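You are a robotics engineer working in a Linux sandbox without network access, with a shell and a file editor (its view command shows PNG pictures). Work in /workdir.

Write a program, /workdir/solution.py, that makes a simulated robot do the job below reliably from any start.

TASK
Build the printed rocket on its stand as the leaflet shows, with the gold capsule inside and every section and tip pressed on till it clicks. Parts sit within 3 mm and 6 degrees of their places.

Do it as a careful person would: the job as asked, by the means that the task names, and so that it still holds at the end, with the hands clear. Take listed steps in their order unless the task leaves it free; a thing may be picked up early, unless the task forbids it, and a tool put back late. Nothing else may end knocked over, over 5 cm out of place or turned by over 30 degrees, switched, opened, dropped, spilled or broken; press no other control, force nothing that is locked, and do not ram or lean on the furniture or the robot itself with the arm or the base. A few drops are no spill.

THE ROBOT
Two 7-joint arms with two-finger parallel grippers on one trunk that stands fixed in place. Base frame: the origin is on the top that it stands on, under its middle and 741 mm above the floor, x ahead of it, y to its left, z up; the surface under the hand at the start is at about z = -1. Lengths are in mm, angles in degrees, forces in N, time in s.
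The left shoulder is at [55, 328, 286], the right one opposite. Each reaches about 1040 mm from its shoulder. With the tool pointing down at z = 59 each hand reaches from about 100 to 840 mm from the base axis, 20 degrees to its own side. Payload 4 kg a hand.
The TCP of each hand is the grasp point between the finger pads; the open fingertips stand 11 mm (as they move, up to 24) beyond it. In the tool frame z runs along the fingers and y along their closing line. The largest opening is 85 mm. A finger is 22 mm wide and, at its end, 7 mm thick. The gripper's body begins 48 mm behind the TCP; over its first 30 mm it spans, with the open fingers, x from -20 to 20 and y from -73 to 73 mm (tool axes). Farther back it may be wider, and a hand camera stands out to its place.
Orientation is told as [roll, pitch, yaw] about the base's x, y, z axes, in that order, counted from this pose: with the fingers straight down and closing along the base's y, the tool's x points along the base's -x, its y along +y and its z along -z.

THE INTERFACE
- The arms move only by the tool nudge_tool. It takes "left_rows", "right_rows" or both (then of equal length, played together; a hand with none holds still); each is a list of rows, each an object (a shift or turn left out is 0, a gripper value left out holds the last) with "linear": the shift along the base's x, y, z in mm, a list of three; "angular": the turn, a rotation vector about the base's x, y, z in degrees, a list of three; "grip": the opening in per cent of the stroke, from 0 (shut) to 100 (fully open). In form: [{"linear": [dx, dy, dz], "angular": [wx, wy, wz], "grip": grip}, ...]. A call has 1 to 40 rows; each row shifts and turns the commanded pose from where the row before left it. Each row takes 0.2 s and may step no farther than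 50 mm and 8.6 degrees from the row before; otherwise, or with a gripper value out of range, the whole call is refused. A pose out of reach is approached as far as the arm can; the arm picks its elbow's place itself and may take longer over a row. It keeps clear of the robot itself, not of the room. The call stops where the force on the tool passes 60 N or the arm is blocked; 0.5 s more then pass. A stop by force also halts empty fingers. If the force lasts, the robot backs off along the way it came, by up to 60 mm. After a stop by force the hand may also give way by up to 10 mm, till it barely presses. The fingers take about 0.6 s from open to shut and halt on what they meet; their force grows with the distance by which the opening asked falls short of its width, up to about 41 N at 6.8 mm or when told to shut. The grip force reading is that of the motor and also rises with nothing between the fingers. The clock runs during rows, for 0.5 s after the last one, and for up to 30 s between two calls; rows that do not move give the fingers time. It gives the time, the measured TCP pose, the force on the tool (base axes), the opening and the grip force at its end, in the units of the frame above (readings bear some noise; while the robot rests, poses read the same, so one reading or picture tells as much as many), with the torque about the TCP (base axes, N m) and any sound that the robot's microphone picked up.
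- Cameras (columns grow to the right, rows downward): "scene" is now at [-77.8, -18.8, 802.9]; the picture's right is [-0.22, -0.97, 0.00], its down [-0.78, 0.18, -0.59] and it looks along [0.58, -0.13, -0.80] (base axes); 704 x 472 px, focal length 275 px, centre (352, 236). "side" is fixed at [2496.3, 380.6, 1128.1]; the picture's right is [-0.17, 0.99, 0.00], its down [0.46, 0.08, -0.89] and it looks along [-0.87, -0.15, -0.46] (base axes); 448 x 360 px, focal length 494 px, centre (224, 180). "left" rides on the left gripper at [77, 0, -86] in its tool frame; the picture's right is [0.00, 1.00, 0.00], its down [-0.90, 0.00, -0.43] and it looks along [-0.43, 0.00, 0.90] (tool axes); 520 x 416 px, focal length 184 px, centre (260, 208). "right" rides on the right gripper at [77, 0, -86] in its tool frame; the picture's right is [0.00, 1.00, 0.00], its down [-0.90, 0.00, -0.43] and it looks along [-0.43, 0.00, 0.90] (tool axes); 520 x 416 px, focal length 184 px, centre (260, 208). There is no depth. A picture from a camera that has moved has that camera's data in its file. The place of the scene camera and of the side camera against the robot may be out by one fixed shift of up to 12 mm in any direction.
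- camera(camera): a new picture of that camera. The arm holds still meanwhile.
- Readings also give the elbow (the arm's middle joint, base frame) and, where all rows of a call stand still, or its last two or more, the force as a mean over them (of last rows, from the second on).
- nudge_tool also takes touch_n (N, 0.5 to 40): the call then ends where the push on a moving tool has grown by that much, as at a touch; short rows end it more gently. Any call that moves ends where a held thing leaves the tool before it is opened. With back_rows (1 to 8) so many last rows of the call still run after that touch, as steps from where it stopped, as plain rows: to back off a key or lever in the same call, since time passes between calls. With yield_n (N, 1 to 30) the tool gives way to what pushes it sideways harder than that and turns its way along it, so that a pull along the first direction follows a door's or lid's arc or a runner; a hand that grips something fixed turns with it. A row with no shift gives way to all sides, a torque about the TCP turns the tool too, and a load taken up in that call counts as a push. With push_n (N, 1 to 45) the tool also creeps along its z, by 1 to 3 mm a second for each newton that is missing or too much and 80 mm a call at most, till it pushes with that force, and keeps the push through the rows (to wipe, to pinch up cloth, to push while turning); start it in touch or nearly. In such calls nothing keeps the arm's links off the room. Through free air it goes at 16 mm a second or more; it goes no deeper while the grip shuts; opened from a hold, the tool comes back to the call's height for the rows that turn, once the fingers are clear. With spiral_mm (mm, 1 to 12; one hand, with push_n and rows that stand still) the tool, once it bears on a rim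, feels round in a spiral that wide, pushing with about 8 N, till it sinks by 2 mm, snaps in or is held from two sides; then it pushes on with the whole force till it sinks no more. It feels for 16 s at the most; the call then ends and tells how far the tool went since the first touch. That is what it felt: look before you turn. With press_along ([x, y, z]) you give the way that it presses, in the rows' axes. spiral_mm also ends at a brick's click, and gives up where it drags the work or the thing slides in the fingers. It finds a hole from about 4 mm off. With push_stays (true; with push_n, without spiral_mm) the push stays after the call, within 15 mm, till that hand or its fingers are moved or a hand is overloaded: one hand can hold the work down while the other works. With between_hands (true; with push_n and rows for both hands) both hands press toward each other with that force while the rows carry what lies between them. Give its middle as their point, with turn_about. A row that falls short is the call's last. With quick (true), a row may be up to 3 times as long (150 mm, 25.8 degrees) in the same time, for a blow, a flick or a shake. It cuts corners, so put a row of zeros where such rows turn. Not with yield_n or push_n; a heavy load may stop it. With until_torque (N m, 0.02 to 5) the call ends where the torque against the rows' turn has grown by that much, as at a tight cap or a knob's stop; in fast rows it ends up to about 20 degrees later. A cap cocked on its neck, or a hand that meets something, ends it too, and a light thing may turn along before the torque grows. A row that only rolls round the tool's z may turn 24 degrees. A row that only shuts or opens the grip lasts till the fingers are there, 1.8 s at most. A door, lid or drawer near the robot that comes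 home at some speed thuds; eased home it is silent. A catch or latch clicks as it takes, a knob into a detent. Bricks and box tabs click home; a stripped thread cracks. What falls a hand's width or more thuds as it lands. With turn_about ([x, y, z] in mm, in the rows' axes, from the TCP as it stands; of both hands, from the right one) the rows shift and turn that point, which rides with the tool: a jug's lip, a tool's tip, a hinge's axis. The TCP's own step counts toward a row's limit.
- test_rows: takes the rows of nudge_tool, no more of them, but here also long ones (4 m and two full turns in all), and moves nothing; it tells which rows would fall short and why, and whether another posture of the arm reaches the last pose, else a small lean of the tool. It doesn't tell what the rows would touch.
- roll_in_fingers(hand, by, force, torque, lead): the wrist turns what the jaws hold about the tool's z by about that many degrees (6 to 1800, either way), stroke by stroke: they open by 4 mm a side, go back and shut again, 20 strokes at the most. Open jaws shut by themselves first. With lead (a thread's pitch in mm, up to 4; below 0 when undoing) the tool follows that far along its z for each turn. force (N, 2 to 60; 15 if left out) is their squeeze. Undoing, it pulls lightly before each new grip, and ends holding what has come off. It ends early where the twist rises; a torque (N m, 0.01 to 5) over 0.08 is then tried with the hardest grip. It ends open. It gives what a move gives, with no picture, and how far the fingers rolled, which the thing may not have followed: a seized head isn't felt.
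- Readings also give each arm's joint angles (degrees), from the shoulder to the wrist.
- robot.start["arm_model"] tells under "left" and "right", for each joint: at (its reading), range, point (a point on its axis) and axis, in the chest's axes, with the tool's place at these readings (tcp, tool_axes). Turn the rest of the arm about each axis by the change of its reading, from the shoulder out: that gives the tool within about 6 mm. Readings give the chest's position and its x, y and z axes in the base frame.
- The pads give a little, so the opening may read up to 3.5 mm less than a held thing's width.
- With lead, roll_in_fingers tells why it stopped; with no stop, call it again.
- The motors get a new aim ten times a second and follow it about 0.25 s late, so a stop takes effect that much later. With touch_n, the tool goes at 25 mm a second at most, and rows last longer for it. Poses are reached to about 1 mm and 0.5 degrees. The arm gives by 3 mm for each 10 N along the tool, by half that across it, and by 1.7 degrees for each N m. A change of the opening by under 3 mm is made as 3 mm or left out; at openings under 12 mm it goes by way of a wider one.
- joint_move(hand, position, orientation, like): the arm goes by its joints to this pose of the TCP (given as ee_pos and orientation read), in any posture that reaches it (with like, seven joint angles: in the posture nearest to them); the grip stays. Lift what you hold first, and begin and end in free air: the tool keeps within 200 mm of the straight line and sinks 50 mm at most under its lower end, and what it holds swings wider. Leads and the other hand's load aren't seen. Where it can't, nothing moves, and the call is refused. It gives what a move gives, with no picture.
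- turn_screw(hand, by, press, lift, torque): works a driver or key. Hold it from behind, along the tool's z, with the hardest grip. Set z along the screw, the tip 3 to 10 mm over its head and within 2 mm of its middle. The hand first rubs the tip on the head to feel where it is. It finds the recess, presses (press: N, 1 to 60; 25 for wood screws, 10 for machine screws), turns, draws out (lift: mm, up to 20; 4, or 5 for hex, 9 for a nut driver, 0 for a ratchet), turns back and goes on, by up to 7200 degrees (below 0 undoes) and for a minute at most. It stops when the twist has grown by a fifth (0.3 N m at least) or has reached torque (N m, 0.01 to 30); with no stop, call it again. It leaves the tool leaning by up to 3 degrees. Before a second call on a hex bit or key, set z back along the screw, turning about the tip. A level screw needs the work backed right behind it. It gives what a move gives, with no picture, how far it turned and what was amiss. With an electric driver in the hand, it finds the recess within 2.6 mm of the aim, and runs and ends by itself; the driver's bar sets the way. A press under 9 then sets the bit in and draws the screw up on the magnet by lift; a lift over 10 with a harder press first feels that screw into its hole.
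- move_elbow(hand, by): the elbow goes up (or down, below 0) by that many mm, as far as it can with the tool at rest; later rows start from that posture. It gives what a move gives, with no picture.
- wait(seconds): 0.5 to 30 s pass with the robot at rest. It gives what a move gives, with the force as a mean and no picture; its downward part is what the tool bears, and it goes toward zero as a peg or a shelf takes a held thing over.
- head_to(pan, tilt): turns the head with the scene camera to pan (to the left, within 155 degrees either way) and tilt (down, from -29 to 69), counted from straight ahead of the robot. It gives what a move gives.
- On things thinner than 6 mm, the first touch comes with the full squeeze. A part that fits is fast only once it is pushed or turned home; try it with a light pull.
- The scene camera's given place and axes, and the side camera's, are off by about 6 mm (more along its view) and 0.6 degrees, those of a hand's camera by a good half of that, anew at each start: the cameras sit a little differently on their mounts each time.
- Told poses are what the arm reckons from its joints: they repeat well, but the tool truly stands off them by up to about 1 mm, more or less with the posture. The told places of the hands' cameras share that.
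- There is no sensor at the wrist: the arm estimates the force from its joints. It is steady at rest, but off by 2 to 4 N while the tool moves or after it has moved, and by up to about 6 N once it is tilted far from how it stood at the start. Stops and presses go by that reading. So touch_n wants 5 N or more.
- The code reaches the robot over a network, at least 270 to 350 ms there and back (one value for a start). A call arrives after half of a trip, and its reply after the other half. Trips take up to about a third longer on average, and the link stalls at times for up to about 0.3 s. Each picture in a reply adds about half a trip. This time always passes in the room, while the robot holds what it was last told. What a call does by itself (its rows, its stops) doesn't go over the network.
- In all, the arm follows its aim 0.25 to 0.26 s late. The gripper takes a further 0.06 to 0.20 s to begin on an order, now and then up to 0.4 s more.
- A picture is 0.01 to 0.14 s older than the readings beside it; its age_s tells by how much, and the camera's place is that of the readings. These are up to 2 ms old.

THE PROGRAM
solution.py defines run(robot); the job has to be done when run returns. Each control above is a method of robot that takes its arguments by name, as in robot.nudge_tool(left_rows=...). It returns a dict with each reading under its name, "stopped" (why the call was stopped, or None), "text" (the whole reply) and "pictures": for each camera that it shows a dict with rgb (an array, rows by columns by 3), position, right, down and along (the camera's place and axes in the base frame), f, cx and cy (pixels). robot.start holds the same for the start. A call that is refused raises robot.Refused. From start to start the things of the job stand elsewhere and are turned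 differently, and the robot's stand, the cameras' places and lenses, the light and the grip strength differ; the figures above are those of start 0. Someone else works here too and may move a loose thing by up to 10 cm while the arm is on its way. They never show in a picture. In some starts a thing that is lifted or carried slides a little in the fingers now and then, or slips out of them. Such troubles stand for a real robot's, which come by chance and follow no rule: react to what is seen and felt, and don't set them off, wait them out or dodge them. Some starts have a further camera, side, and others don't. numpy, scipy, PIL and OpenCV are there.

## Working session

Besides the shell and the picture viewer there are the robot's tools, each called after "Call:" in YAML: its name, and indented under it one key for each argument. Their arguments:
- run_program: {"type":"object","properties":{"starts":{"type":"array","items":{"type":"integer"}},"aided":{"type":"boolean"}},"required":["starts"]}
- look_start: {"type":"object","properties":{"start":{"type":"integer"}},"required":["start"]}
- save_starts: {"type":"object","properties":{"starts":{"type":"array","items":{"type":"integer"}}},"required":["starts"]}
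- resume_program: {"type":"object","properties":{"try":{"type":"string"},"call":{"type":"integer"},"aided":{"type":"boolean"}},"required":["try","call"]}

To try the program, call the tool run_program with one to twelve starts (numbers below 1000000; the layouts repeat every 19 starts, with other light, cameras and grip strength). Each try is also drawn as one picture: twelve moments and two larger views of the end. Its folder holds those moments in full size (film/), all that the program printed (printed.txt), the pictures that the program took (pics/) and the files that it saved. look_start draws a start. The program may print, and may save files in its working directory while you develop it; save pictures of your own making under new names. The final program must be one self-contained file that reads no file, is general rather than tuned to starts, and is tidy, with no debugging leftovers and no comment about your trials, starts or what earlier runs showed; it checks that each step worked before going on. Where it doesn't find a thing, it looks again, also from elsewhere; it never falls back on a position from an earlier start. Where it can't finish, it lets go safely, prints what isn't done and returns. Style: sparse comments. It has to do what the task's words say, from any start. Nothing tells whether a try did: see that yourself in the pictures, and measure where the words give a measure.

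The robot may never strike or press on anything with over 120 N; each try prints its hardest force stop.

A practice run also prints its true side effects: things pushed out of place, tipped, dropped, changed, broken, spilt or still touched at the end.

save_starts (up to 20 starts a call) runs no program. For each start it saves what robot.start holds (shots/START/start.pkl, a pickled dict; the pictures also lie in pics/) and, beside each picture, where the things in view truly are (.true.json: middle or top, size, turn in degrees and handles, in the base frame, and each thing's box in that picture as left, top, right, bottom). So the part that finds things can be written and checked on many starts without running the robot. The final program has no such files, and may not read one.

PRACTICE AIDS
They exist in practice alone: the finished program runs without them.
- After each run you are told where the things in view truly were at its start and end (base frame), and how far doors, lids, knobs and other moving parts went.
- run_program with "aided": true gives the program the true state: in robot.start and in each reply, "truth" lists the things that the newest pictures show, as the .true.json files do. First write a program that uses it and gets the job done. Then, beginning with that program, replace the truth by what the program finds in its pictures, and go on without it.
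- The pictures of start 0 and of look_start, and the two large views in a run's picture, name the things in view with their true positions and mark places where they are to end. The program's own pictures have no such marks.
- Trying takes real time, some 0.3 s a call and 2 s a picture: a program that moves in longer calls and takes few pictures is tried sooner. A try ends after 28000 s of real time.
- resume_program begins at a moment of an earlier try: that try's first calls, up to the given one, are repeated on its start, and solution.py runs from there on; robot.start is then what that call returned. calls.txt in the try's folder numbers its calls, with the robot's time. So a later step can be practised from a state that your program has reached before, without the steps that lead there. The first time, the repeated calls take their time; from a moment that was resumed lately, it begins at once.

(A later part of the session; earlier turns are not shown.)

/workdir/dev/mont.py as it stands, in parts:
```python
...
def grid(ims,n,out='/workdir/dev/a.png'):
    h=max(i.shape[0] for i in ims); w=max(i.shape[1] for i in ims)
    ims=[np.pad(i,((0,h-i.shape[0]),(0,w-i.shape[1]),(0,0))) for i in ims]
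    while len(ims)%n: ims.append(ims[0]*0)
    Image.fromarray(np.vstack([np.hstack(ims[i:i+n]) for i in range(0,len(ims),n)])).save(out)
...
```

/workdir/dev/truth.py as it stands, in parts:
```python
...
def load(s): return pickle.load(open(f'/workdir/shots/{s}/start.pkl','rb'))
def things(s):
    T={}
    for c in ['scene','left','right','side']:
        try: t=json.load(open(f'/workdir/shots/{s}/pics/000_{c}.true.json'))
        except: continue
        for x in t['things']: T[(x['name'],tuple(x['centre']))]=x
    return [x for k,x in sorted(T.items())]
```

```bash
cd /workdir; cat dev/src/d_fit.py dev/geo.py
```

```text
# ---------------------------------------------------------------- fitting shapes to pictures

class Body:
    """A shape at a pose, in the base frame or, while a hand holds it, in that tool's frame."""

    def __init__(self, kind, T, hand=None):
        self.kind, self.T, self.hand = kind, T, hand
        self.shape = SHAPES[kind] if isinstance(kind, str) else kind
        self.score = 0.0

    @property
    def p(self):
        return self.T[:3, 3]

    @property
    def axis(self):
        return self.T[:3, 2]

    def moved(self, T):
        return Body(self.kind, T, self.hand)


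class View:
    def __init__(self, hand, picture, tool, opening):
        self.hand, self.tool, self.opening = hand, tool, opening
        self.f, self.centre = picture["f"], np.array([picture["cx"], picture["cy"]]) - 0.5
        self.rgb = np.ascontiguousarray(picture["rgb"], np.uint8)
        self.size = np.array(self.rgb.shape[1::-1])
        self.drift = np.zeros(3)

    def pixels(self, q):
        return self.centre + self.f * q[..., :2] / np.maximum(q[..., 2:], 1e-3)

    def sample(self, image, uv):
        uv = uv.astype(np.float32)
        return cv2.remap(image, uv[..., 0], uv[..., 1], cv2.INTER_CUBIC, borderMode=cv2.BORDER_REPLICATE)


class Sight:
    """The hand cameras' true mounts and the parts' common scale, and the fits that use and refine them."""

    def __init__(self, mounts):
        self.mounts, self.scale = dict(mounts), 1.0

    def camera(self, view):
        return shifted(view.tool @ self.mounts[view.hand], view.drift)

    def project(self, view, points):
        return view.pixels(apply(inv(self.camera(view)), points))

    def size_of(self, body):
        return self.scale if isinstance(body.kind, str) else 1.0

    def to_camera(self, view, body):
        """The matrix that takes the shape's own points into the camera's frame."""
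        M = inv(self.mounts[view.hand] if body.hand else self.camera(view)) @ body.T
        M[:3, :3] *= self.size_of(body)
        return M

    def mask(self, view, bodies, zoom=1, origin=(0, 0), size=None):
        image = np.zeros((view.size if size is None else size)[::-1] * zoom, np.uint8)
        for body in bodies:
            M = self.to_camera(view, body)
            for piece in body.shape.pieces:
                q = apply(M, piece)
                if (q[:, 2] > 5).all():
                    uv = (view.pixels(q) - origin + 0.5) * zoom - 0.5
                    cv2.fillConvexPoly(image, cv2.convexHull(np.int32(np.clip(uv, -2e4, 2e4) * 16)), 1, shift=4)
        return image

    def visible_edges(self, view, body, others):
        """Visible edge points (shape frame), their picture normals and which of them lie on the outline."""
        M = self.to_camera(view, body)
        eye = np.linalg.inv(M)[:3, 3]
        points, tangents = body.shape.edges(eye)
        q = apply(M, points)
        uv = view.pixels(q)
        along = view.pixels(q + tangents @ M[:3, :3].T * 0.1) - uv
        keep = (q[:, 2] > 10) & (uv > 4).all(1) & (uv < view.size - 5).all(1) & (norm(along) > 0.02 * view.f / q[:, 2])
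        keep[keep] = ~body.shape.hides(points[keep], eye)
        for other in others:
            if other is not body and keep.any() and other.hand in (None, view.hand):
                N = np.linalg.inv(self.to_camera(view, other))
                keep[keep] = ~other.shape.hides(apply(N, q[keep]), N[:3, 3], -1.2 if other.hand != body.hand or
                                                not isinstance(other.kind, str) else 0.25)
        points, uv, normals = points[keep], uv[keep], unit(along[keep]) @ np.array([[0, 1], [-1, 0]])
        if len(points) < 3:
            return points[:0], normals[:0], np.zeros(0, bool)
        origin = np.floor(uv.min(0)) - 3
        mask = self.mask(view, [body], 4, origin, np.int32(uv.max(0) - origin + 4))
        plus, minus = (mask[tuple(np.int32((uv + d * normals - origin + 0.5) * 4).T[::-1])] for d in (0.6, -0.6))
        normals[plus > minus] *= -1
        outline = plus != minus
        pairs = cKDTree(uv).query_pairs(3.0, output_type="ndarray")
        i, j = np.vstack([pairs, pairs[:, ::-1]]).T
        gap = abs(np.sum((uv[j] - uv[i]) * normals[i], 1))
        crowded = np.zeros(len(uv), bool)
        crowded[i[(abs(np.sum(normals[i] * normals[j], 1)) > 0.9) & (gap < 2.2) & outline[j]]] = True
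        keep = outline | ~crowded
        return points[keep], normals[keep], outline[keep]

    def match(self, view, body, edges, reach):
        """Finds each edge in the picture along its normal; gives the pixels found and their weights."""
        points, normals, outline = edges
        uv = view.pixels(apply(self.to_camera(view, body), points))
        steps = np.arange(-reach - 1.5, reach + 1.6, 0.5)
        line = uv[:, None] + steps[:, None] * normals[:, None]
        side = (normals @ np.array([[0, 1], [-1, 0]]))[:, None]
        image = view.rgb.astype(np.float32)
        profile = sum(view.sample(image, line + k * side) for k in (-0.9, 0, 0.9)) / 3
        change = (profile[:, 2:] - profile[:, :-2]) @ CONTRAST.T
        strength = ndimage.gaussian_filter1d(change, 0.8, axis=1)
        strength = norm(strength)
        a, b, c = strength[:, :-2], strength[:, 1:-1], strength[:, 2:]
        at = steps[2:-2] + 0.25 * np.clip((a - c) / np.minimum(a - 2 * b + c, -1e-6), -1, 1)
        best = np.argmax(np.where((b >= a) & (b > c), b * np.exp(-0.5 * (at / (0.8 * reach)) ** 2), 0), 1)
        rows = np.arange(len(uv))
        peak = np.where((b >= a) & (b > c), b, 0)[rows, best]
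        weight = peak ** 2 / (peak ** 2 + 9.0 ** 2) * np.where(outline, 1.0, 0.5)
        return uv + at[rows, best, None] * normals, weight

    def fit(self, pairs, slack, others=(), reaches=(5, 3, 2, 1.5, 1.5), camera=None, scale=0.0, drift=0.0):
        """Moves bodies onto their edges in the (view, body) pairs.

        slack gives each free body's prior spread: three shifts and three turns along the axes of its frame.
        camera (six spreads), scale and drift free the mount, the parts' scale and each view's own place.
        """
        views = list(dict.fromkeys(v for v, _ in pairs))
        spreads = {**slack, **{v: [drift] * 3 for v in views if drift}, "scale": [scale], "swell": [0.15]}
        if camera is not None:
            spreads["camera"] = camera
        ends = np.cumsum([len(s) for s in spreads.values()])
        slot = {key: slice(e - len(s), e) for (key, s), e in zip(spreads.items(), ends)}
        prior = 1 / np.maximum(np.concatenate(list(spreads.values())), 1e-5) ** 2
        total = np.zeros(len(prior))
        for reach in reaches:
            found = []
            for view, body in pairs:
                edges = self.visible_edges(view, body, [*others, Body(gripper(view.opening), np.eye(4), view.hand)])
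                if len(edges[0]):
                    found.append((view, body, edges, *self.match(view, body, edges, reach)))
            for _ in range(3):
                H, g, tally = np.diag(prior), -prior * total, {b: np.array([0, 1e-9]) for _, b in pairs}
                for view, body, (points, normals, outline), seen, weight in found:
                    M = self.to_camera(view, body)
                    q = apply(M, points)
                    miss = np.sum((seen - view.pixels(q)) * normals, 1) - total[slot["swell"]] * outline
                    pull = view.f / q[:, 2:] * np.column_stack([normals, -np.sum(normals * q[:, :2], 1) / q[:, 2]])
                    C = (self.mounts[view.hand] if body.hand else self.camera(view))[:3, :3]
                    J = np.zeros((len(q), len(prior)))
                    if body in slack:
                        J[:, slot[body]] = np.hstack([pull @ C.T, np.radians(np.cross(q - M[:3, 3], pull) @ C.T)])
                    if camera is not None:
                        J[:, slot["camera"]] = -np.hstack([pull, np.radians(np.cross(q, pull))])
                    if drift and not body.hand:
                        J[:, slot[view]] = -pull @ C.T
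                    if isinstance(body.kind, str):
                        J[:, slot["scale"]] = np.sum((q - M[:3, 3]) * pull, 1, keepdims=True) / self.scale
                    J[:, slot["swell"]] = outline[:, None]
                    w = weight / (1 + (miss / (0.3 * reach)) ** 2) ** 2
                    H += J.T @ (J * w[:, None]) / 0.6
                    g += J.T @ (w * miss) / 0.6
                    tally[body] += np.sum(weight * np.exp(-0.5 * (miss / 0.6) ** 2)), np.sum(np.where(outline, 1, 0.5))
                step = np.linalg.solve(H, g)
                total += step
                for key, s in slot.items():
                    if isinstance(key, Body):
                        key.T = pose(key.p + step[s][:3], from_rotvec(step[s][3:]) @ key.T[:3, :3])
                    elif isinstance(key, View):
                        key.drift = key.drift + step[s]
                    elif key == "camera":
                        hand = views[0].hand
                        self.mounts[hand] = self.mounts[hand] @ pose(step[s][:3], from_rotvec(step[s][3:]))
                    elif key == "scale":
                        self.scale += step[s][0]
        for body, (good, count) in tally.items():
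            body.score, body.seen = good / count, count
        self.swell, self.cov, self.slot, self.found = total[slot["swell"]][0], np.linalg.inv(H), slot, found
# dev: parametric geometry
D=dict(
 R=22,peg=11,pegh=8,pch=1.2,ech=0.7,
 tail=50,collar=13,tank=36,cabin=26,cabhole=7.7,
 slot_n=2.3,slot_h=4.3,slot_r0=13.2,slot_r1=17.8,slot_z=6,
 b_r=11,b_h=62,b_peg=6,b_top=68.5,
 s_R=62,s_t=12,s_ch=2,s_chz=2.2,s_b0=1,s_boss=18,s_bz=22,s_bch=1.1,s_sq=8,s_sqz=36,s_sqch=1.6,s_pin=38.5,s_pinb=9,s_pinbz=22,s_pinr=5,s_pinz=38,s_pch=1,s_pbch=1,
 f_t=2,f_T=4,f_d=4,f_L=46.5,f_H=43.5,f_x=20.5,f_z=20,
 c_r=7.15,c_h=19,c_top=3.8,c_H=24,
 n_H=55.7,n_z=14,n_hole=12,n0=22,n1=21.6,n2=20.0,n3=17.2,n4=13.0,n5=7.5,n6=1.0,
 t_H=27,t_z=7,t_hole=6,t0=11,t1=10.7,t2=9.8,t3=8.2,t4=6.1,t5=3.6,t6=0.8,
 p_x=11,p_t=6.5,p_l=37.5,p_e=0,p_w=0,
)
def build(D):
    d=type('D',(),D)
    def sec(h,marks=(),R=d.R,peg=d.peg,ph=d.pegh,e=d.ech): return Shape([(0,0,[(R-e,0),(R,e),(R,h-e),(R-e,h),(peg,h),(peg,h+ph-d.pch),(peg-d.pch,h+ph)])],marks=marks)
    slots=[]
    rim=np.sqrt(d.R**2-d.slot_n**2)
    for k in range(4):
        Rk=rot(Z,90*k)
        for sg in(1,-1):
            pts=[Rk@(x,sg*y,z) for x,y,z in [(rim,0,d.slot_z),(rim,d.slot_n,d.slot_z),(rim,d.slot_n,d.tail),(d.slot_r1,d.slot_n,d.tail),(d.slot_r1,d.slot_h,d.tail),(d.slot_r0,d.slot_h,d.tail),(d.slot_r0,0,d.tail)]]
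            slots+=[segment(a,b,1.2) for a,b in zip(pts,pts[1:])]
    S={}
    S['tail']=sec(d.tail,slots,e=0.01);S['collar']=S['band']=sec(d.collar);S['tank']=sec(d.tank);S['cabin']=sec(d.cabin,[ring(d.cabhole,d.cabin+d.pegh)])
    S['booster']=sec(d.b_h,R=d.b_r,peg=d.b_peg,ph=d.b_top-d.b_h)
    S['capsule']=Shape([(0,0,[(d.c_r-.8,0),(d.c_r,.8),(d.c_r,d.c_h),(d.c_top,d.c_H)])])
    for nm,k in(('nose','n'),('tip','t')):
        H,z=D[k+'_H'],D[k+'_z']
        S[nm]=Shape([(0,0,[(D[k+'0'],0)]+[(D[k+str(i)],z+(H-z)*i/6) for i in range(7)])],marks=[ring(D[k+'_hole'],0)])
    pin=lambda r,z:(r/2**.5,r/2**.5,[(d.s_pinb,d.s_t),(d.s_pinb,d.s_pinbz-d.s_pbch),(d.s_pinb-d.s_pbch,d.s_pinbz),(d.s_pinr,d.s_pinbz),(d.s_pinr,z-d.s_pch),(d.s_pinr-d.s_pch,z)])
    q,c=d.s_sq,d.s_sqch
    S['stand']=Shape([(0,0,[(d.s_R,d.s_b0),(d.s_R,d.s_t-d.s_chz),(d.s_R-d.s_ch,d.s_t),(d.s_boss,d.s_t),(d.s_boss,d.s_bz-d.s_bch),(d.s_boss-d.s_bch,d.s_bz)]),pin(d.s_pin,d.s_pinz),pin(-d.s_pin,d.s_pinz)],
        [box((-q,q),(-q,q),(d.s_bz,d.s_sqz-c))+box((c-q,q-c),(c-q,q-c),(d.s_sqz,))])
    S['fin']=Shape(blocks=[box((0,d.f_d),(-d.f_T,d.f_T),(0,d.f_H)),[(x,y,z) for y in(-d.f_t,d.f_t) for x,z in[(d.f_d,0),(d.f_L,0),(d.f_L,d.f_z),(d.f_x,d.f_H),(d.f_d,d.f_H)]]])
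    return S
SHAPES=build(D)
CONTRAST=np.array([[.3,.5,.2],[.8,-.8,0],[.35,.35,-.7]])
def fingertip(w): return np.sqrt(57.15**2-(w/2-5.4)**2)-32.5
import functools
@functools.lru_cache(None)
def _grip(w):
    e=fingertip(w);B=[]
    for sg in(1,-1):
        y=lambda *a:[sg*(w/2+k) for k in a]
        B.append(box((-11,11),y(0,7),(e-38,e))+box((-9,9),y(13),(e-38,e-6)))
        B.append(box((-14,14),y(3,27),(e-50,e-38))+box((-20,20),(sg*8,sg*68),(-85,-75)))
    B.append(box((-38,38),(-38,38),(-130,-75))+box((-18,18),(-30,30),(-48,)))
    return Shape(blocks=B)
def gripper(w): return _grip(round(w))
```

```bash
cd /workdir; cat dev/vz.py dev/lib0.py dev/kin0.py dev/truth.py dev/mont.py; cat dev/t2.py
```

```text
import pickle,sys
for f in ['a_base','b_shape']: exec(open(f'/workdir/dev/src/{f}.py').read())
exec(open('/workdir/dev/geo.py').read());exec(open('/workdir/dev/src/d_fit.py').read())
from mont import grid,crop,L
np.set_printoptions(precision=2,suppress=True,linewidth=170)
CAM_R=np.array([[0,1,0],[-0.9026,0,-0.4305],[-0.4305,0,0.9026]]).T
CAM_R=from_rotvec(to_rotvec(CAM_R))
NOM={'left':pose((77.8,.15,-86.5),CAM_R),'right':pose((75.5,.2,-86.3),CAM_R)}
def mkview(c,hand,opening=85):
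    T=pose(c['position'],from_rotvec(to_rotvec(np.array([c['right'],c['down'],c['along']]).T)))
    return View(hand,c,T@inv(NOM[hand]),opening)
def overlay(S,view,bodies,others=(),size=480,pad=8,seen=True):
    E=[(b,S.visible_edges(view,b,[*others,Body(gripper(view.opening),np.eye(4),view.hand)])) for b in bodies]
    E=[(b,e) for b,e in E if len(e[0])]
    if not E: return cv2.resize(view.rgb,(size,size))
    uv=np.vstack([view.pixels(apply(S.to_camera(view,b),e[0])) for b,e in E]);ol=np.concatenate([e[2] for b,e in E])
    c=(uv.min(0)+uv.max(0))/2;r=np.ptp(uv,axis=0).max()/2+pad;k=size/2/r
    im=cv2.warpAffine(view.rgb,np.array([[k,0,size/2-k*c[0]],[0,k,size/2-k*c[1]]]),(size,size),flags=cv2.INTER_CUBIC)
    for p,o in zip((uv-c)*k+size/2,ol): cv2.circle(im,tuple(np.int32(p*16)),18,(0,255,0) if o else (0,255,255),-1,cv2.LINE_AA,4)
    return im
def LV(path,hand):
    c,r=pickle.load(open(f'/workdir/runs/{path}.pkl','rb'));return mkview(c,hand,r.get(hand+'_opening',85))
def dimfit(S,pairs,slack,dims,others=(),reaches=(3,2,1.5,1.5,1.2),camera=None,drift=0.0,sig=1.0,maker=None):
    """joint numeric fit of poses, camera and dimensions"""
    global SHAPES
    maker=maker or build
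    d0={k:D[k] for k in dims};views=list(dict.fromkeys(v for v,_ in pairs));hand=views[0].hand
    for reach in reaches:
        SH=maker(D);SP={k:maker({**D,k:D[k]+1e-3}) for k in dims}
        for v,b in pairs: b.shape=SH[getattr(b,'key',b.kind)]
        bodies=list(slack);n=6*len(bodies)+6+3*len(views)+len(dims)+1;o=6*len(bodies)
        pr=np.concatenate([slack[b] for b in bodies]+[camera if camera is not None else [0]*6]+[[drift]*3*len(views),[sig]*len(dims),[.1]]);pr=1/np.maximum(pr,1e-5)**2
        rows=[]
        for v,b in pairs:
            e=S.visible_edges(v,b,[*others]+([] if hasattr(b,'key') else [Body(gripper(v.opening),np.eye(4),v.hand)]))
            if not len(e[0]): continue
            seen,w=S.match(v,b,e,reach);M=S.to_camera(v,b);eye=np.linalg.inv(M)[:3,3];P=b.shape.edges(eye)[0];idx=cKDTree(P).query(e[0])[1]
            q=apply(M,e[0]);nn=e[1];miss=np.sum((seen-v.pixels(q))*nn,1)
            pull=v.f/q[:,2:]*np.column_stack([nn,-np.sum(nn*q[:,:2],1)/q[:,2]]);C=(S.mounts[v.hand] if b.hand else S.camera(v))[:3,:3]
            J=np.zeros((len(q),n))
            if b in slack: i=bodies.index(b)*6;J[:,i:i+6]=np.hstack([pull@C.T,np.radians(np.cross(q-M[:3,3],pull)@C.T)])
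            J[:,o:o+6]=-np.hstack([pull,np.radians(np.cross(q,pull))])
            if not b.hand: i=o+6+3*views.index(v);J[:,i:i+3]=-pull@C.T
            for j,k in enumerate(dims):
                P2=SP[k][getattr(b,'key',b.kind)].edges(eye)[0]
                if len(P2)==len(P):
                    dP=P2[idx]-P[idx]
                    if abs(dP).max()>.05: dP=P2[cKDTree(P2).query(P[idx])[1]]-P[idx];dP[norm(dP)>.01]=0
                    J[:,o+6+3*len(views)+j]=np.sum((dP@M[:3,:3].T)*pull,1)/1e-3
            J[:,-1]=e[2]
            rows.append((J,miss,w))
        J,miss,w=[np.concatenate(x) for x in zip(*rows)];x=np.zeros(n);cur=np.zeros(n);cur[o+6:o+6+3*len(views)]=np.concatenate([v.drift for v in views])*(drift>0)
        for _ in range(6):
            r=miss-J@x;ww=w/(1+(r/(.35*reach))**2)**2/.6;H=J.T@(J*ww[:,None])+np.diag(pr);x=np.linalg.solve(H,J.T@(ww*miss)-pr*cur)
        for i,b in enumerate(bodies): b.T=pose(b.p+x[6*i:6*i+3],from_rotvec(x[6*i+3:6*i+6])@b.T[:3,:3])
        S.mounts[hand]=S.mounts[hand]@pose(x[o:o+3],from_rotvec(x[o+3:o+6]))
        for i,v in enumerate(views): v.drift=v.drift+x[o+6+3*i:o+9+3*i]
        for j,k in enumerate(dims): D[k]+=x[o+6+3*len(views)+j]
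    sd=np.sqrt(np.diag(np.linalg.inv(H)))
    SHAPES=build(D);SH=maker(D)
    for v,b in pairs: b.shape=SH[getattr(b,'key',b.kind)]
    print(' '.join(f'{k}={D[k]:.2f}(±{sd[o+6+3*len(views)+j]:.2f})' for j,k in enumerate(dims)),'swell %.2f'%x[-1],'mad %.2f'%np.median(abs(r)))
def calstr(S,h): return f"{S.mounts[h][:3,3]} {to_rotvec(CAM_R.T@S.mounts[h][:3,:3])}"
import numpy as np, cv2, pickle
from scipy.spatial.transform import Rotation as Rot
R0=np.diag([-1.,1,-1])
CAM_P=np.array([77.,0,-86]); CAM_R=np.array([[0,1,0],[-0.9026,0,-0.4305],[-0.4305,0,0.9026]]).T
def Rz(a): return Rot.from_euler('z',a,degrees=True).as_matrix()
def Ry(a): return Rot.from_euler('y',a,degrees=True).as_matrix()
def Rx(a): return Rot.from_euler('x',a,degrees=True).as_matrix()
def unit(v): v=np.asarray(v,float); return v/np.linalg.norm(v)
class Bot:
    def __init__(s,robot):
        s.r=robot; s.last=robot.start; s.n=0
    def pose(s,h):
        return np.array(s.last[h+'_ee_pos'],float), Rot.from_euler('xyz',s.last[h+'_orientation'],degrees=True).as_matrix()@R0
    def rows(s,h,p,R,step=45,astep=8):
        p0,Ra=s.pose(h)
        if p is None: p=p0
        if R is None: R=Ra
        d=np.asarray(p,float)-p0; w=Rot.from_matrix(R@Ra.T).as_rotvec(degrees=True)
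        n=max(1,int(np.ceil(max(np.linalg.norm(d)/step,np.linalg.norm(w)/astep))))
        return [{'linear':(d/n).tolist(),'angular':(w/n).tolist()} for _ in range(n)]
    def nudge(s,h,rows,show=False,**k):
        s.last=s.r.nudge_tool(**{h+'_rows':rows},**k)
        if show or s.last['stopped']: print(s.brief(h))
        return s.last
    def brief(s,h):
        L=s.last
        return ' | '.join(l for l in L['text'].split('\n') if not l.startswith(('left' if h=='right' else 'right','chest','head',h+'_elbow')))
    def go(s,h,p=None,R=None,grip=None,step=45,show=False,**k):
        rows=s.rows(h,p,R,step)
        if grip is not None: rows[0]['grip']=grip
        while rows:
            s.nudge(h,rows[:40],show,**k); rows=rows[40:]
        q,Q=s.pose(h)
        if p is not None and np.linalg.norm(q-p)>2 and not k: print('short',h,np.round(p),q, s.last[h+'_joint angles'],[v for k,v in s.last.items() if 'reach' in k])
    def snap(s,h,name):
        o=s.r.camera(camera=h); c=o['pictures'][h]
        pickle.dump((c,{k:v for k,v in s.last.items() if k!='pictures'}),open(name+'.pkl','wb'))
        return c
def cam_pose(eye,target,down):
    a=unit(np.array(target,float)-eye); d=np.array(down,float); d=unit(d-a*(d@a)); r=np.cross(d,a)
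    R=np.array([r,d,a]).T@CAM_R.T
    return np.array(eye,float)-R@CAM_P,R
def ext(w): return 11+np.sqrt(57.15**2-(w/2-5.4)**2)-43.5
def down(yaw): return Rz(yaw)@R0
def wrap(a,p=360): return (a+p/2)%p-p/2
def rotm(axis,ang):
    ang=np.asarray(ang,float); x,y,z=axis
    K=np.array([[0,-z,y],[z,0,-x],[-y,x,0.]])
    return np.eye(3)+np.sin(ang)[...,None,None]*K+(1-np.cos(ang))[...,None,None]*(K@K)
class Arm:
    def __init__(s,m,chest):
        P=np.array(m['point'],float)+chest;A=np.array(m['axis'],float);A/=np.linalg.norm(A,axis=1)[:,None];t=np.array(m['tcp'],float)+chest;T=np.array(m['tool_axes']).T
        for i in range(6,-1,-1):
            R=rotm(A[i],-np.radians(m['at'][i]))
            P[i+1:]=P[i]+(P[i+1:]-P[i])@R.T;A[i+1:]=A[i+1:]@R.T
            t=P[i]+R@(t-P[i]);T=R@T
        s.P=np.vstack([P,t]);s.A=np.round(A);s.T=np.round(T);s.lim=np.array(m['range'])
        s.S=np.array([P[0,0],P[0,1],P[1,2]]);s.L=[P[3,2]-P[1,2],P[5,2]-P[3,2],t[2]-P[5,2]];s.sg=s.A.sum(1)
    def fk(s,q):
        q=np.radians(q);R=np.broadcast_to(np.eye(3),q.shape[:-1]+(3,3));p=[np.broadcast_to(s.P[0],q.shape[:-1]+(3,))];ax=[]
        for i in range(7):
            R=R@rotm(s.A[i],q[...,i]);ax.append(R@s.A[i]);p.append(p[-1]+R@(s.P[i+1]-s.P[i]))
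        return np.stack(p,-2),R@s.T,np.stack(ax,-2)
    def ik(s,p,R,psi):
        L1,L2,L3=s.L;v=p-L3*R[:,2]-s.S;d=np.linalg.norm(v);n=v/d
        c4=(d*d-L1*L1-L2*L2)/(2*L1*L2)
        if abs(c4)>=1:return np.zeros((0,7))
        q4=np.arccos(c4);a=(d*d+L1*L1-L2*L2)/(2*d);h=np.sqrt(L1*L1-a*a)
        u=unit(np.array([0,0,1.])-n*n[2]);w=np.cross(n,u);ps=np.radians(psi)[:,None]
        E=a*n+h*(np.cos(ps)*u+np.sin(ps)*w);z3=E/L1;x3=((v-E)/L2-c4*z3)/np.sin(q4)
        R3=np.stack([x3,np.cross(z3,x3),z3],-1);R7=np.swapaxes(R3@rotm([0,1,0],q4),1,2)@R@s.T.T
        def zyz(M,g): return np.stack([np.arctan2(g*M[:,1,2],g*M[:,0,2]),g*np.arccos(np.clip(M[:,2,2],-1,1)),np.arctan2(g*M[:,2,1],-g*M[:,2,0])],1)
        return np.degrees(np.vstack([np.hstack([zyz(R3,g),np.full((len(ps),1),q4),zyz(R7,k)]) for g in(1,-1) for k in(1,-1)]))*s.sg
    def margin(s,q): return np.minimum(q-s.lim[:,0],s.lim[:,1]-q).min(-1)
def euler(R): return Rot.from_matrix(R@R0.T).as_euler('xyz',degrees=True)
def jm(b,h,p,R,psis=np.arange(-70,71,10.),show=False):
    arm=b.arm[h];Q=arm.ik(np.array(p,float),R,psis);q0=np.array(b.last[h+'_joint angles'])
    if not len(Q): print('no ik',h,p);return False
    cost=-np.minimum(arm.margin(Q),25)+np.abs(Q-q0).sum(1)*.02+np.abs(np.tile(psis,4))*.1
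    for i in np.argsort(cost)[:3]:
        try:
            b.last=b.r.joint_move(hand=h,position=[float(x) for x in p],orientation=euler(R).tolist(),like=Q[i].tolist())
            q=np.array(b.last[h+'_joint angles'])
            if show or b.last['stopped'] or np.abs(q-Q[i]).max()>8: print('jm',h,np.round(p),np.round(Q[i]),q,b.last['clock'],b.last['stopped'],np.round(b.pose(h)[0]-p,1))
            return True
        except b.r.Refused as e: print('refused',h,np.round(p),np.round(q0),np.round(Q[i]),e)
    return False
import json,pickle
def load(s): return pickle.load(open(f'/workdir/shots/{s}/start.pkl','rb'))
def things(s):
    T={}
    for c in ['scene','left','right','side']:
        try: t=json.load(open(f'/workdir/shots/{s}/pics/000_{c}.true.json'))
        except: continue
        for x in t['things']: T[(x['name'],tuple(x['centre']))]=x
    return [x for k,x in sorted(T.items())]
import pickle,numpy as np,cv2
from PIL import Image
def L(p): return pickle.load(open(p,'rb'))[0]
def grid(ims,n,out='/workdir/dev/a.png'):
    h=max(i.shape[0] for i in ims); w=max(i.shape[1] for i in ims)
    ims=[np.pad(i,((0,h-i.shape[0]),(0,w-i.shape[1]),(0,0))) for i in ims]
    while len(ims)%n: ims.append(ims[0]*0)
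    Image.fromarray(np.vstack([np.hstack(ims[i:i+n]) for i in range(0,len(ims),n)])).save(out)
def crop(im,u,v,r,s=2,ry=None):
    ry=ry or r
    u=int(u);v=int(v); P=max(r,ry)+400
    p=np.pad(im,((P,P),(P,P),(0,0)))
    return cv2.resize(p[v+P-ry:v+P+ry,u+P-r:u+P+r],None,fx=s,fy=s,interpolation=cv2.INTER_CUBIC)
def proj(c,P):
    d=np.asarray(P,float)-c['position']; z=d@c['along']
    return np.stack([c['cx']+c['f']*(d@c['right'])/z,c['cy']+c['f']*(d@c['down'])/z],-1)
exec(open('vz.py').read())
MR=pose((70.42,-1.13,-75.21),CAM_R@from_rotvec([.27,-.13,-.03]))
S=Sight({'right':MR,'left':NOM['left']});S.scale=s=1.064
H=np.array([430,-170,280.]);z0=-7.7
dn=lambda y:rot(Z,y)@TOOL_DOWN
def leftviews(key,kind,Tobj,cz,yaw,tipz,w,ks=range(5)):
    G=pose((*Tobj[1],z0+tipz+fingertip(w)),dn(yaw));inh=inv(G)@Tobj[0];off=G[2,3]-cz;out=[]
    for k,R in enumerate([dn(-90),rot(X,45)@dn(-90),rot(X,85)@dn(-90),dn(-45),dn(0)]):
        if k not in ks: continue
        T=pose(H-R[:,2]*off+[0,-10*(k==4),0],R);v=LV(f'004_start15/{key}_{k}','left');b=Body(kind,T@inh);out.append((v,b,Body(gripper(w),T)))
    return out
up=lambda x,y,yaw=0:(pose((x,y,z0),rot(Z,yaw)),(x,y))
sets={'tail':leftviews('tailsect','tail',up(443,204,-166),23,-31,35,47),
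'collar':leftviews('collar','collar',up(289,214),4,0,3,47),
'booster':leftviews('booster','booster',up(203,-130),29,0,45,23),
'cabin':leftviews('cabinsec','cabin',up(358,-218),10,0,14,47),
'capsule':leftviews('capsule','capsule',up(344,-119),5,0,12,16),
'fin':leftviews('fin','fin',(pose((298+24.7*.1045,297+24.7*.9945,-3.2),rot(Z,-96)),(298,297)),20,84,25,4),
'nose':leftviews('nosecone','nose',(pose((378+30*.788,22-30*.6157,15),rot(Z,142)@rot(Y,92)),(378,22)),14,-38,8,47)}
_ve=Sight.visible_edges
GR={b:g for x in sets.values() for v,b,g in x}
Sight.visible_edges=lambda self,v,b,o:_ve(self,v,b,list(o)+([GR[b]] if b in GR else []))
P=[(v,b) for k in('booster','collar','tail') for v,b,g in sets[k]]
S.fit(P,{},reaches=(14,10,8,6,4,3),camera=[6,6,6,.5,.5,.5]);print(calstr(S,'left'))
```

```bash
cd /workdir; cat dev/e3.py; ls runs runs/005_start15; cat runs/005_start15/printed.txt | cut -c1-700 | head -50; python3 -c "
import sys;sys.path.insert(0,'dev')
from truth import *
for x in things(0): print(x)
s=load(0);print(s.keys());print(s['text']);print(s['arm_model'])
"
```

```text
def run(robot):
    np.set_printoptions(precision=1,suppress=True,linewidth=150)
    b=Bot(robot);b.arm={h:Arm(robot.start['arm_model'][h],np.array(robot.start['chest position'])) for h in('left','right')}
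    T=robot.start['truth']
    get=lambda n,i=0:np.array([t for t in T if t['name']==n][i]['centre'])
    jm(b,'left',[330,560,330],down(0))
    c=get('rocket stand');k=0
    jm(b,'right',[c[0],c[1],120],down(0))
    for yaw,tilt,ax in [(0,0,0),(0,25,0),(0,-30,0),(0,25,1),(0,-25,1),(-60,0,0),(-120,0,0),(-180,0,0),(-180,-25,0),(-180,25,1),(-240,0,0)]:
        R=Rz(yaw)@(Rx(tilt) if ax else Ry(tilt))@R0
        p=np.array([c[0],c[1],20])-R@[30,0,65 if tilt else 50]
        p[2]=max(p[2],70)
        b.go('right',p,R);b.snap('right',f'st{k}');k+=1
    b.go('right',[c[0],c[1],120],down(-120));b.go('right',[c[0],c[1],120],down(0))
    b.go('right',[470,-60,120],down(0),grip=0)
    b.go('right',[470,-60,30],down(0));b.snap('right','closed')
    b.nudge('right',[{'linear':[0,0,-1]}]*25,touch_n=5,show=True)
    b.last=robot.wait(seconds=.5);print(b.brief('right'))
    b.nudge('right',[{'linear':[0,0,-2]}],show=True)
    b.nudge('right',[{'linear':[0,0,-2]}],show=True)
    b.nudge('right',[{'linear':[0,0,-2]}],show=True)
    b.nudge('right',[{'linear':[0,0,20]}],show=True)
    b.nudge('right',[{'grip':100}]);b.snap('right','open')
    b.nudge('right',[{'linear':[0,0,-1]}]*39,touch_n=5,show=True)
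    b.go('right',[470,-60,150],down(0))
    jm(b,'right',[400,-400,200],down(0))
    c=get('booster tip',1);k=0
    jm(b,'left',[c[0],c[1],120],down(0))
    for yaw,tilt,off,z in [(0,0,70,25),(0,-25,70,50),(-60,0,70,25),(-90,0,30,25),(-90,20,30,40)]:
        R=Rz(yaw)@Ry(tilt)@R0
        p=np.array([c[0],c[1],z])+Rz(yaw)@[off,0,0]
        b.go('left',[p[0],p[1],80],R);b.go('left',p,R);b.snap('left',f'tip{k}');k+=1;b.go('left',[p[0],p[1],80],R)
    for k,e in enumerate([[300,150,200],[280,0,200],[280,0,350]]):
        p,R=cam_pose(np.array(e,float),[0,0,80],[0,0,-1]);
        if jm(b,'left',p,R): b.snap('left',f'mast{k}')
runs:
002_start15
003_start15
004_start15
005_start15

runs/005_start15:
calls.txt
closed.pkl
film
film.png
mast1.pkl
mast2.pkl
open.pkl
pics
printed.txt
solution.py
st0.pkl
st1.pkl
st10.pkl
st2.pkl
st3.pkl
st4.pkl
st5.pkl
st6.pkl
st7.pkl
st8.pkl
st9.pkl
tip0.pkl
tip1.pkl
tip2.pkl
tip3.pkl
tip4.pkl
clock: 52.1 | right_ee_pos: [470.3, -60.5, 16.2] | right_orientation: [-0.1, 0.0, 0.1] | right_contact_force: [0.3, -2.1, 0.9] | right_wrist_torque: [0.33, -0.08, 0.1] | right_opening: 0.0 | right_gripper_force: 31.5 | right_joint angles: [28.6, 46.5, -7.3, 97.0, 8.8, 37.1, 139.5] | right joints allow a turn about the tool's z of: [360.0, -80.0] | stopped in row 17 (right hand): the force on the tool changed by as much as was asked; the commanded pose now lies on the row's line, as far along as the tool got
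clock: 53.5 | right_ee_pos: [470.5, -60.4, 16.2] | right_orientation: [-0.1, 0.0, 0.1] | right_contact_force: [0.5, -1.9, 0.4] | right_mean force: [0.45, -1.95, 0.45] | right_wrist_torque: [0.32, -0.06, 0.11] | right_opening: 0.0 | right_gripper_force: 30.6 | right_joint angles: [28.6, 46.5, -7.3, 97.0, 8.8, 37.1, 139.5]
clock: 54.5 | right_ee_pos: [470.5, -60.4, 16.2] | right_orientation: [0.0, 0.0, 0.1] | right_contact_force: [-0.6, -2.5, 4.2] | right_wrist_torque: [0.28, -0.06, 0.11] | right_opening: 0.0 | right_gripper_force: 31.4 | right_joint angles: [28.6, 46.5, -7.3, 97.0, 8.8, 37.1, 139.5] | right joints allow a turn about the tool's z of: [360.0, -80.0]
clock: 55.5 | right_ee_pos: [470.5, -60.4, 16.1] | right_orientation: [0.0, 0.0, 0.1] | right_contact_force: [-1.7, -3.3, 8.2] | right_wrist_torque: [0.26, -0.02, 0.1] | right_opening: 0.0 | right_gripper_force: 30.7 | right_joint angles: [28.5, 46.5, -7.3, 97.0, 8.8, 37.1, 139.4] | right joints allow a turn about the tool's z of: [360.0, -80.0]
clock: 56.6 | right_ee_pos: [470.5, -60.4, 16.1] | right_orientation: [-0.1, 0.0, 0.1] | right_contact_force: [-2.7, -4.1, 12.3] | right_wrist_torque: [0.24, 0.03, 0.1] | right_opening: 0.0 | right_gripper_force: 31.0 | right_joint angles: [28.5, 46.5, -7.3, 97.0, 8.9, 37.1, 139.4] | right joints allow a turn about the tool's z of: [360.0, -80.0]
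clock: 57.7 | right_ee_pos: [470.8, -60.6, 30.3] | right_orientation: [0.0, 0.0, 0.1] | right_contact_force: [0.8, -1.2, -0.3] | right_wrist_torque: [0.18, -0.01, -0.06] | right_opening: 0.0 | right_gripper_force: 31.1 | right_joint angles: [28.2, 45.1, -7.8, 96.6, 8.9, 38.9, 139.4] | right joints allow a turn about the tool's z of: [360.0, -80.0]
clock: 66.8 | right_ee_pos: [470.3, -60.9, 3.3] | right_orientation: [0.0, 0.0, 0.1] | right_contact_force: [0.6, -1.6, 0.5] | right_wrist_torque: [0.29, 0.04, 0.05] | right_opening: 85.1 | right_gripper_force: 0.4 | right_joint angles: [28.2, 48.0, -7.7, 97.2, 9.8, 35.5, 138.7] | right joints allow a turn about the tool's z of: [360.0, -80.0] | stopped in row 31 (right hand): the force on the tool changed by as much as was asked; the commanded pose now lies on the row's line, as far along as the tool got
refused left [216. 108. 132.] [ 40.  34.  40. 124.  -3.  31. -92.] [ -2.  75. -19. 100. 150. -92. -19.] it found no way there; nothing moved
refused left [216. 108. 132.] [ 40.  34.  40. 124.  -3.  31. -92.] [-14.  81. -37. 100. -19.  84. 145.] it found no way there; nothing moved
refused left [216. 108. 132.] [ 40.  34.  40. 124.  -3.  31. -92.] [-19.  85. -45. 100. -13.  82. 137.] it found no way there; nothing moved
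{'name': 'band', 'centre': [849.0, 145.0, 10.0], 'size': [47.0, 47.0, 23.0], 'yaw': 7.0, 'tilt': 0, 'foot_top_z': [-1.0, 21.0], 'box': [227, 231, 239, 240]}
{'name': 'booster', 'centre': [626.0, -226.0, 36.0], 'size': [24.0, 24.0, 74.0], 'yaw': 107.0, 'tilt': 0, 'foot_top_z': [-1.0, 73.0], 'box': [156, 187, 162, 203]}
{'name': 'booster', 'centre': [781.0, -78.0, 36.0], 'size': [24.0, 24.0, 74.0], 'yaw': 169.0, 'tilt': 0, 'foot_top_z': [-1.0, 73.0], 'box': [180, 207, 186, 225]}
{'name': 'booster tip', 'centre': [379.0, -140.0, 9.0], 'size': [24.0, 24.0, 29.0], 'yaw': -89.0, 'tilt': 114, 'foot_top_z': [-10.0, 28.0]}
{'name': 'booster tip', 'centre': [477.0, -127.0, 9.0], 'size': [24.0, 24.0, 29.0], 'yaw': 41.0, 'tilt': 114, 'foot_top_z': [-10.0, 28.0]}
{'name': 'cabin section', 'centre': [947.0, 133.0, 17.0], 'size': [47.0, 47.0, 37.0], 'yaw': -56.0, 'tilt': 0, 'foot_top_z': [-1.0, 36.0], 'box': [220, 241, 233, 254]}
{'name': 'capsule', 'centre': [674.0, -162.0, 12.0], 'size': [16.0, 16.0, 26.0], 'yaw': 90.0, 'tilt': 0, 'foot_top_z': [-1.0, 25.0]}
{'name': 'collar', 'centre': [351.0, 100.0, 10.0], 'size': [47.0, 47.0, 23.0], 'yaw': -167.0, 'tilt': 0, 'foot_top_z': [-1.0, 21.0], 'box': [234, 175, 244, 182]}
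{'name': 'fin', 'centre': [230.0, -78.0, 27.0], 'size': [50.0, 9.0, 47.0], 'yaw': -16.0, 'tilt': 0, 'foot_top_z': [3.0, 50.0], 'box': [206, 156, 211, 168]}
{'name': 'fin', 'centre': [240.0, -41.0, 27.0], 'size': [50.0, 9.0, 47.0], 'yaw': -16.0, 'tilt': 0, 'foot_top_z': [3.0, 50.0], 'box': [212, 157, 218, 169]}
{'name': 'fin', 'centre': [251.0, -4.0, 27.0], 'size': [50.0, 9.0, 47.0], 'yaw': -16.0, 'tilt': 0, 'foot_top_z': [3.0, 50.0], 'box': [219, 159, 225, 171]}
{'name': 'fin', 'centre': [261.0, 34.0, 27.0], 'size': [50.0, 9.0, 47.0], 'yaw': -16.0, 'tilt': 0, 'foot_top_z': [3.0, 50.0], 'box': [226, 160, 231, 172]}
{'name': 'nose cone', 'centre': [530.0, 30.0, 21.0], 'size': [47.0, 45.0, 60.0], 'yaw': 5.0, 'tilt': 92, 'foot_top_z': [-3.0, 45.0], 'box': [212, 187, 226, 197]}
{'name': 'rocket stand', 'centre': [695.0, 85.0, 19.0], 'size': [134.0, 134.0, 41.0], 'yaw': 10.0, 'tilt': 0, 'foot_top_z': [-1.0, 40.0], 'box': [209, 204, 240, 224]}
{'name': 'tail section', 'centre': [522.0, -209.0, 30.0], 'size': [47.0, 47.0, 63.0], 'yaw': -65.0, 'tilt': 0, 'foot_top_z': [-1.0, 61.0], 'box': [164, 179, 174, 194]}
{'name': 'tank section', 'centre': [599.0, -101.0, 23.0], 'size': [47.0, 47.0, 47.0], 'yaw': 53.0, 'tilt': 0, 'foot_top_z': [-1.0, 46.0], 'box': [182, 191, 193, 204]}
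dict_keys(['stopped', 'text', 'clock', 'left_ee_pos', 'left_orientation', 'left_contact_force', 'left_wrist_torque', 'left_opening', 'left_gripper_force', 'left_joint angles', 'left_elbow', 'right_ee_pos', 'right_orientation', 'right_contact_force', 'right_wrist_torque', 'right_opening', 'right_gripper_force', 'right_joint angles', 'right_elbow', 'chest position', 'chest axes', 'head pan, tilt', 'pictures', 'arm_model'])
clock: 0.0
left_ee_pos: [373.9, 335.4, 244.4]
left_orientation: [0.0, -0.1, -0.1]
left_contact_force: [0.0, 0.0, 0.0]
left_wrist_torque: [0.0, 0.0, 0.0]
left_opening: 85.2
left_gripper_force: 0.1
left_joint angles: [-117.7, -27.3, -87.9, 112.1, -28.9, 71.4, -139.9]
left_elbow: [142.0, 148.9, 656.9]
right_ee_pos: [519.0, -161.6, 240.0]
right_orientation: [0.0, 0.0, -0.1]
right_contact_force: [0.0, 0.0, 0.0]
right_wrist_torque: [0.0, 0.0, 0.0]
right_opening: 85.2
right_gripper_force: 0.1
right_joint angles: [-4.3, 33.4, -41.0, 81.8, 22.2, 73.0, 141.4]
right_elbow: [286.9, -353.9, 639.2]
chest position: [0.1, 0.1, 285.7]
chest axes: [[1.0, -0.0003, 0.0], [0.0003, 1.0, 0.0], [0.0, 0.0, 1.0]]
head pan, tilt: [-12.9, 53.5]
{'left': {'at': [-117.68, -27.3, -87.87, 112.06, -28.93, 71.39, -139.92], 'range': [[-175.0, 175.0], [-126.0, 126.0], [-175.0, 175.0], [2.0, 145.0], [-175.0, 175.0], [-117.0, 117.0], [-175.0, 175.0]], 'point': [[60.0, 330.0, -128.3], [55.2, 327.5, 0.0], [94.4, 239.1, 187.0], [142.1, 148.7, 371.0], [296.2, 270.9, 301.8], [373.2, 335.4, 268.2], [373.6, 335.4, 100.7]], 'axis': [[0.0, 0.0, -1.0], [-0.8856, -0.4645, 0.0], [0.213, -0.4062, 0.8886], [-0.4454, 0.7691, 0.4583], [0.726, 0.6099, -0.3179], [-0.6433, 0.7656, -0.0003], [0.0012, 0.0006, -1.0]], 'slides': [False, False, False, False, False, False, False], 'tcp': [373.7, 335.5, -41.3], 'tool_axes':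 [[-1.0, 0.0007, -0.0012], [0.0007, 1.0, 0.0006], [0.0012, 0.0006, -1.0]]}, 'right': {'at': [-4.27, 33.44, -41.02, 81.77, 22.21, 73.03, 141.44], 'range': [[-175.0, 175.0], [-126.0, 126.0], [-175.0, 175.0], [2.0, 145.0], [-175.0, 175.0], [-117.0, 117.0], [-175.0, 175.0]], 'point': [[60.0, -330.0, -128.3], [59.6, -335.4, 0.0], [174.7, -350.4, 175.6], [287.2, -353.9, 353.5], [440.1, -224.8, 294.9], [519.3, -161.6, 263.9], [519.1, -161.4, 96.5]], 'axis': [[0.0, 0.0, 1.0], [0.0745, 0.9972, 0.0], [-0.5495, 0.0411, -0.8345], [-0.4899, 0.7932, 0.3616], [-0.7485, -0.5954, 0.2921], [-0.6225, 0.7826, 0.0002], [0.0003, -0.0001, 1.0]], 'slides': [False, False, False, False, False, False, False], 'tcp': [519.1, -161.4, -45.6], 'tool_axes': [[-1.0, 0.0011, 0.0003], [0.0011, 1.0, 0.0001], [-0.0003, 0.0001, -1.0]]}}
```

View /workdir/start0/pics/000_scene.png

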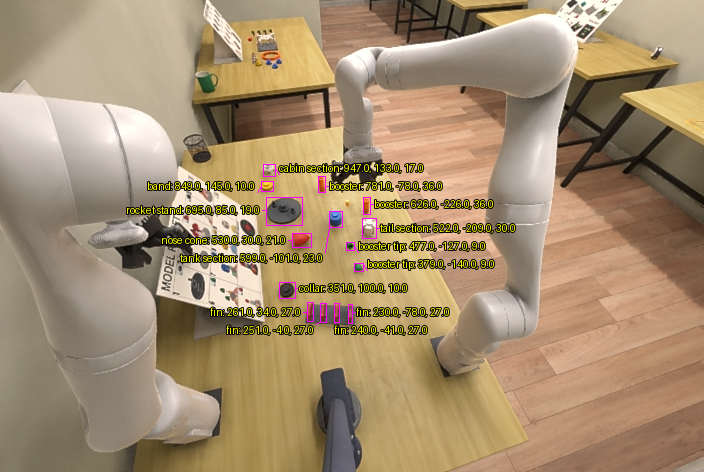

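```bash
cd /workdir; df -h . | tail -1; python3 -c "
import sys;sys.path.insert(0,'dev')
from truth import *
import numpy as np
for s in range(19):
    T=things(s);d=load(s)
    print(s,' '.join('%s(%d,%d)'%(x['name'].replace('booster tip','tip').replace('rocket ','')[:4],*x['centre'][:2]) for x in T if x['name']!='fin'),'fins',[(int(x['centre'][0]),int(x['centre'][1]),int(x['yaw'])) for x in T if x['name']=='fin'][::3],'sy',[x['yaw'] for x in T if 'stand' in x['name']])
for x in things(15): print(x['name'],x['centre'],x['yaw'])
"; head -5 runs/005_start15/calls.txt | cut -c1-250; ls runs/005_start15/pics | head -5; sed -n 1,14p runs/004_start15/calls.txt | cut -c1-200
```

```text
/dev/vda        252G  1.7G   80G   2% /
0 band(849,145) boos(626,-226) boos(781,-78) tip(379,-140) tip(477,-127) cabi(947,133) caps(674,-162) coll(351,100) nose(530,30) stan(695,85) tail(522,-209) tank(599,-101) fins [(230, -78, -16), (261, 34, -16)] sy [10.0]
1 band(683,-199) boos(873,-53) boos(952,-16) tip(247,-67) tip(299,-167) cabi(592,-123) caps(572,94) coll(281,-3) nose(878,67) stan(623,-13) tail(496,27) tank(754,15) fins [(408, -81, 28), (459, -179, 28)] sy [2.0]
2 band(398,42) boos(853,-12) boos(930,-69) tip(254,159) tip(508,-37) cabi(607,-37) caps(700,-136) coll(700,-9) nose(861,-196) stan(546,-171) tail(374,-207) tank(796,-44) fins [(250, -15, 23), (297, -125, 23)] sy [66.0]
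3 band(558,25) boos(712,-77) boos(890,-1) tip(206,-80) tip(397,-257) cabi(737,58) caps(762,-125) coll(258,77) nose(780,207) stan(495,-110) tail(108,-36) tank(637,1) fins [(335, -84, -2), (339, 33, -2)] sy [31.0]
4 band(792,73) boos(728,69) boos(808,295) tip(458,58) tip(460,-112) cabi(726,-35) caps(577,-74) coll(403,176) nose(746,141) stan(613,149) tail(454,-46) tank(488,194) fins [(279, -20, 13), (304, -131, 13)] sy [3.0]
5 band(562,-69) boos(498,-27) boos(596,-331) tip(120,-54) tip(232,-239) cabi(668,-52) caps(750,-338) coll(98,-134) nose(553,-156) stan(395,-86) tail(308,-277) tank(327,-208) fins [(235, -119, 0), (235, -13, 0)] sy [-96.0]
6 band(892,-132) boos(503,-201) boos(826,-87) tip(448,57) tip(581,65) cabi(707,-212) caps(705,-133) coll(408,-86) nose(704,7) stan(568,-46) tail(239,112) tank(426,-172) fins [(254, 27, 2), (258, -84, 2)] sy [-123.0]
7 band(649,98) boos(660,200) boos(738,104) tip(447,-66) tip(484,-176) cabi(588,-172) caps(510,-40) coll(527,-99) nose(809,-30) stan(420,75) tail(93,-39) tank(629,-18) fins [(262, -54, -15), (293, 62, -15)] sy [174.0]
8 band(824,-42) boos(661,-28) boos(794,-114) tip(132,-132) tip(164,26) cabi(368,-72) caps(724,-205) coll(370,-260) nose(567,-122) stan(524,26) tail(364,68) tank(647,-223) fins [(227, 63, 26), (274, -31, 26)] sy [107.0]
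9 band(667,-95) boos(453,151) boos(842,19) tip(314,-122) tip(518,131) cabi(780,67) caps(654,33) coll(394,128) nose(745,-6) stan(457,-4) tail(283,-237) tank(589,62) fins [(297, 35, 31), (352, -57, 31)] sy [-83.0]
10 band(335,-38) boos(396,-40) boos(747,58) tip(207,80) tip(290,-200) cabi(833,-80) caps(531,-29) coll(312,-271) nose(687,-30) stan(457,-220) tail(571,29) tank(459,30) fins [(115, -174, -23), (157, -76, -23)] sy [-120.0]
11 band(700,-100) boos(765,-143) boos(837,-145) tip(129,21) tip(375,80) cabi(581,-199) caps(757,-287) coll(338,-265) nose(746,11) stan(582,-20) tail(217,-191) tank(496,-191) fins [(295, -66, -8), (312, 52, -8)] sy [-71.0]
12 band(702,-273) boos(646,-112) boos(733,27) tip(231,72) tip(305,68) cabi(445,-254) caps(346,22) coll(402,21) nose(583,32) stan(385,-104) tail(63,203) tank(285,-274) fins [(239, -101, -5), (248, 11, -5)] sy [80.0]
13 band(740,-49) boos(525,75) boos(731,17) tip(405,-82) tip(606,13) cabi(910,-20) caps(714,-144) coll(421,22) nose(597,-83) stan(571,-224) tail(369,-221) tank(953,-128) fins [(271, -92, -28), (323, 5, -28)] sy [29.0]
14 band(413,26) boos(561,22) boos(724,-105) tip(82,-151) tip(307,35) cabi(643,-1) caps(600,-194) coll(505,-244) nose(498,-83) stan(370,-250) tail(125,-85) tank(622,-306) fins [(217, -104, -11), (239, 12, -11)] sy [45.0]
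15 band(124,-57) boos(203,-130) boos(429,-171) tip(185,392) tip(405,393) cabi(358,-218) caps(344,-119) coll(289,214) nose(378,22) stan(244,84) tail(443,204) tank(131,-169) fins [(298, 297, -96), (408, 286, -96)] sy [-116.0]
16 band(341,-396) boos(331,-499) boos(451,-357) tip(385,-63) tip(433,131) cabi(434,-178) caps(235,-56) coll(375,198) nose(151,-380) stan(252,-253) tail(319,-43) tank(383,-282) fins [(226, 55, -66), (338, 104, -66)] sy [-108.0]
17 band(852,-62) boos(616,-125) boos(674,-130) tip(252,21) tip(441,-39) cabi(775,96) caps(612,94) coll(666,26) nose(929,-43) stan(461,-160) tail(538,-23) tank(488,96) fins [(320, 88, 2), (325, -33, 2)] sy [108.0]
18 band(640,-216) boos(559,-160) boos(710,-291) tip(317,55) tip(361,-250) cabi(659,-44) caps(662,-132) coll(409,-129) nose(405,-37) stan(534,-17) tail(521,-252) tank(818,-66) fins [(243, -110, -22), (285, -10, -22)] sy [93.0]
band [124.0, -57.0, 4.0] 43.0
booster [203.0, -130.0, 29.0] -148.0
booster [429.0, -171.0, 29.0] -48.0
booster tip [185.0, 392.0, 2.0] -16.0
booster tip [405.0, 393.0, 2.0] 69.0
cabin section [358.0, -218.0, 10.0] 136.0
capsule [344.0, -119.0, 5.0] 10.0
collar [289.0, 214.0, 4.0] -174.0
fin [298.0, 297.0, 20.0] -96.0
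fin [334.0, 293.0, 20.0] -96.0
fin [371.0, 290.0, 20.0] -96.0
fin [408.0, 286.0, 20.0] -96.0
nose cone [378.0, 22.0, 14.0] -128.0
rocket stand [244.0, 84.0, 13.0] -116.0
tail section [443.0, 204.0, 23.0] -166.0
tank section [131.0, -169.0, 16.0] -22.0
1 2.4 s joint_move
2 4.9 s joint_move
3 6.2 s nudge_tool
4 6.5 s camera
5 8.3 s nudge_tool
000_left.json
000_left.png
000_right.json
000_right.png
000_scene.json
1 2.4 s joint_move
2 6.0 s joint_move
3 7.1 s nudge_tool
4 7.5 s camera
5 8.7 s nudge_tool
6 9.1 s camera
7 10.5 s nudge_tool
8 12.1 s nudge_tool
9 13.2 s nudge_tool
10 13.5 s camera
11 15.3 s nudge_tool
12 15.7 s camera
13 17.1 s nudge_tool
14 19.1 s joint_move
```

```bash
cd /workdir/dev; python3 -c "
from mont import *
from truth import *
ims=[]
for s in [0,1,2,3,4,5,6,7,8,9,10,11]:
    p=load(s)['pictures']
    ims.append(p['right']['rgb'])
grid(ims,4)"
```

```text
(no output)
```

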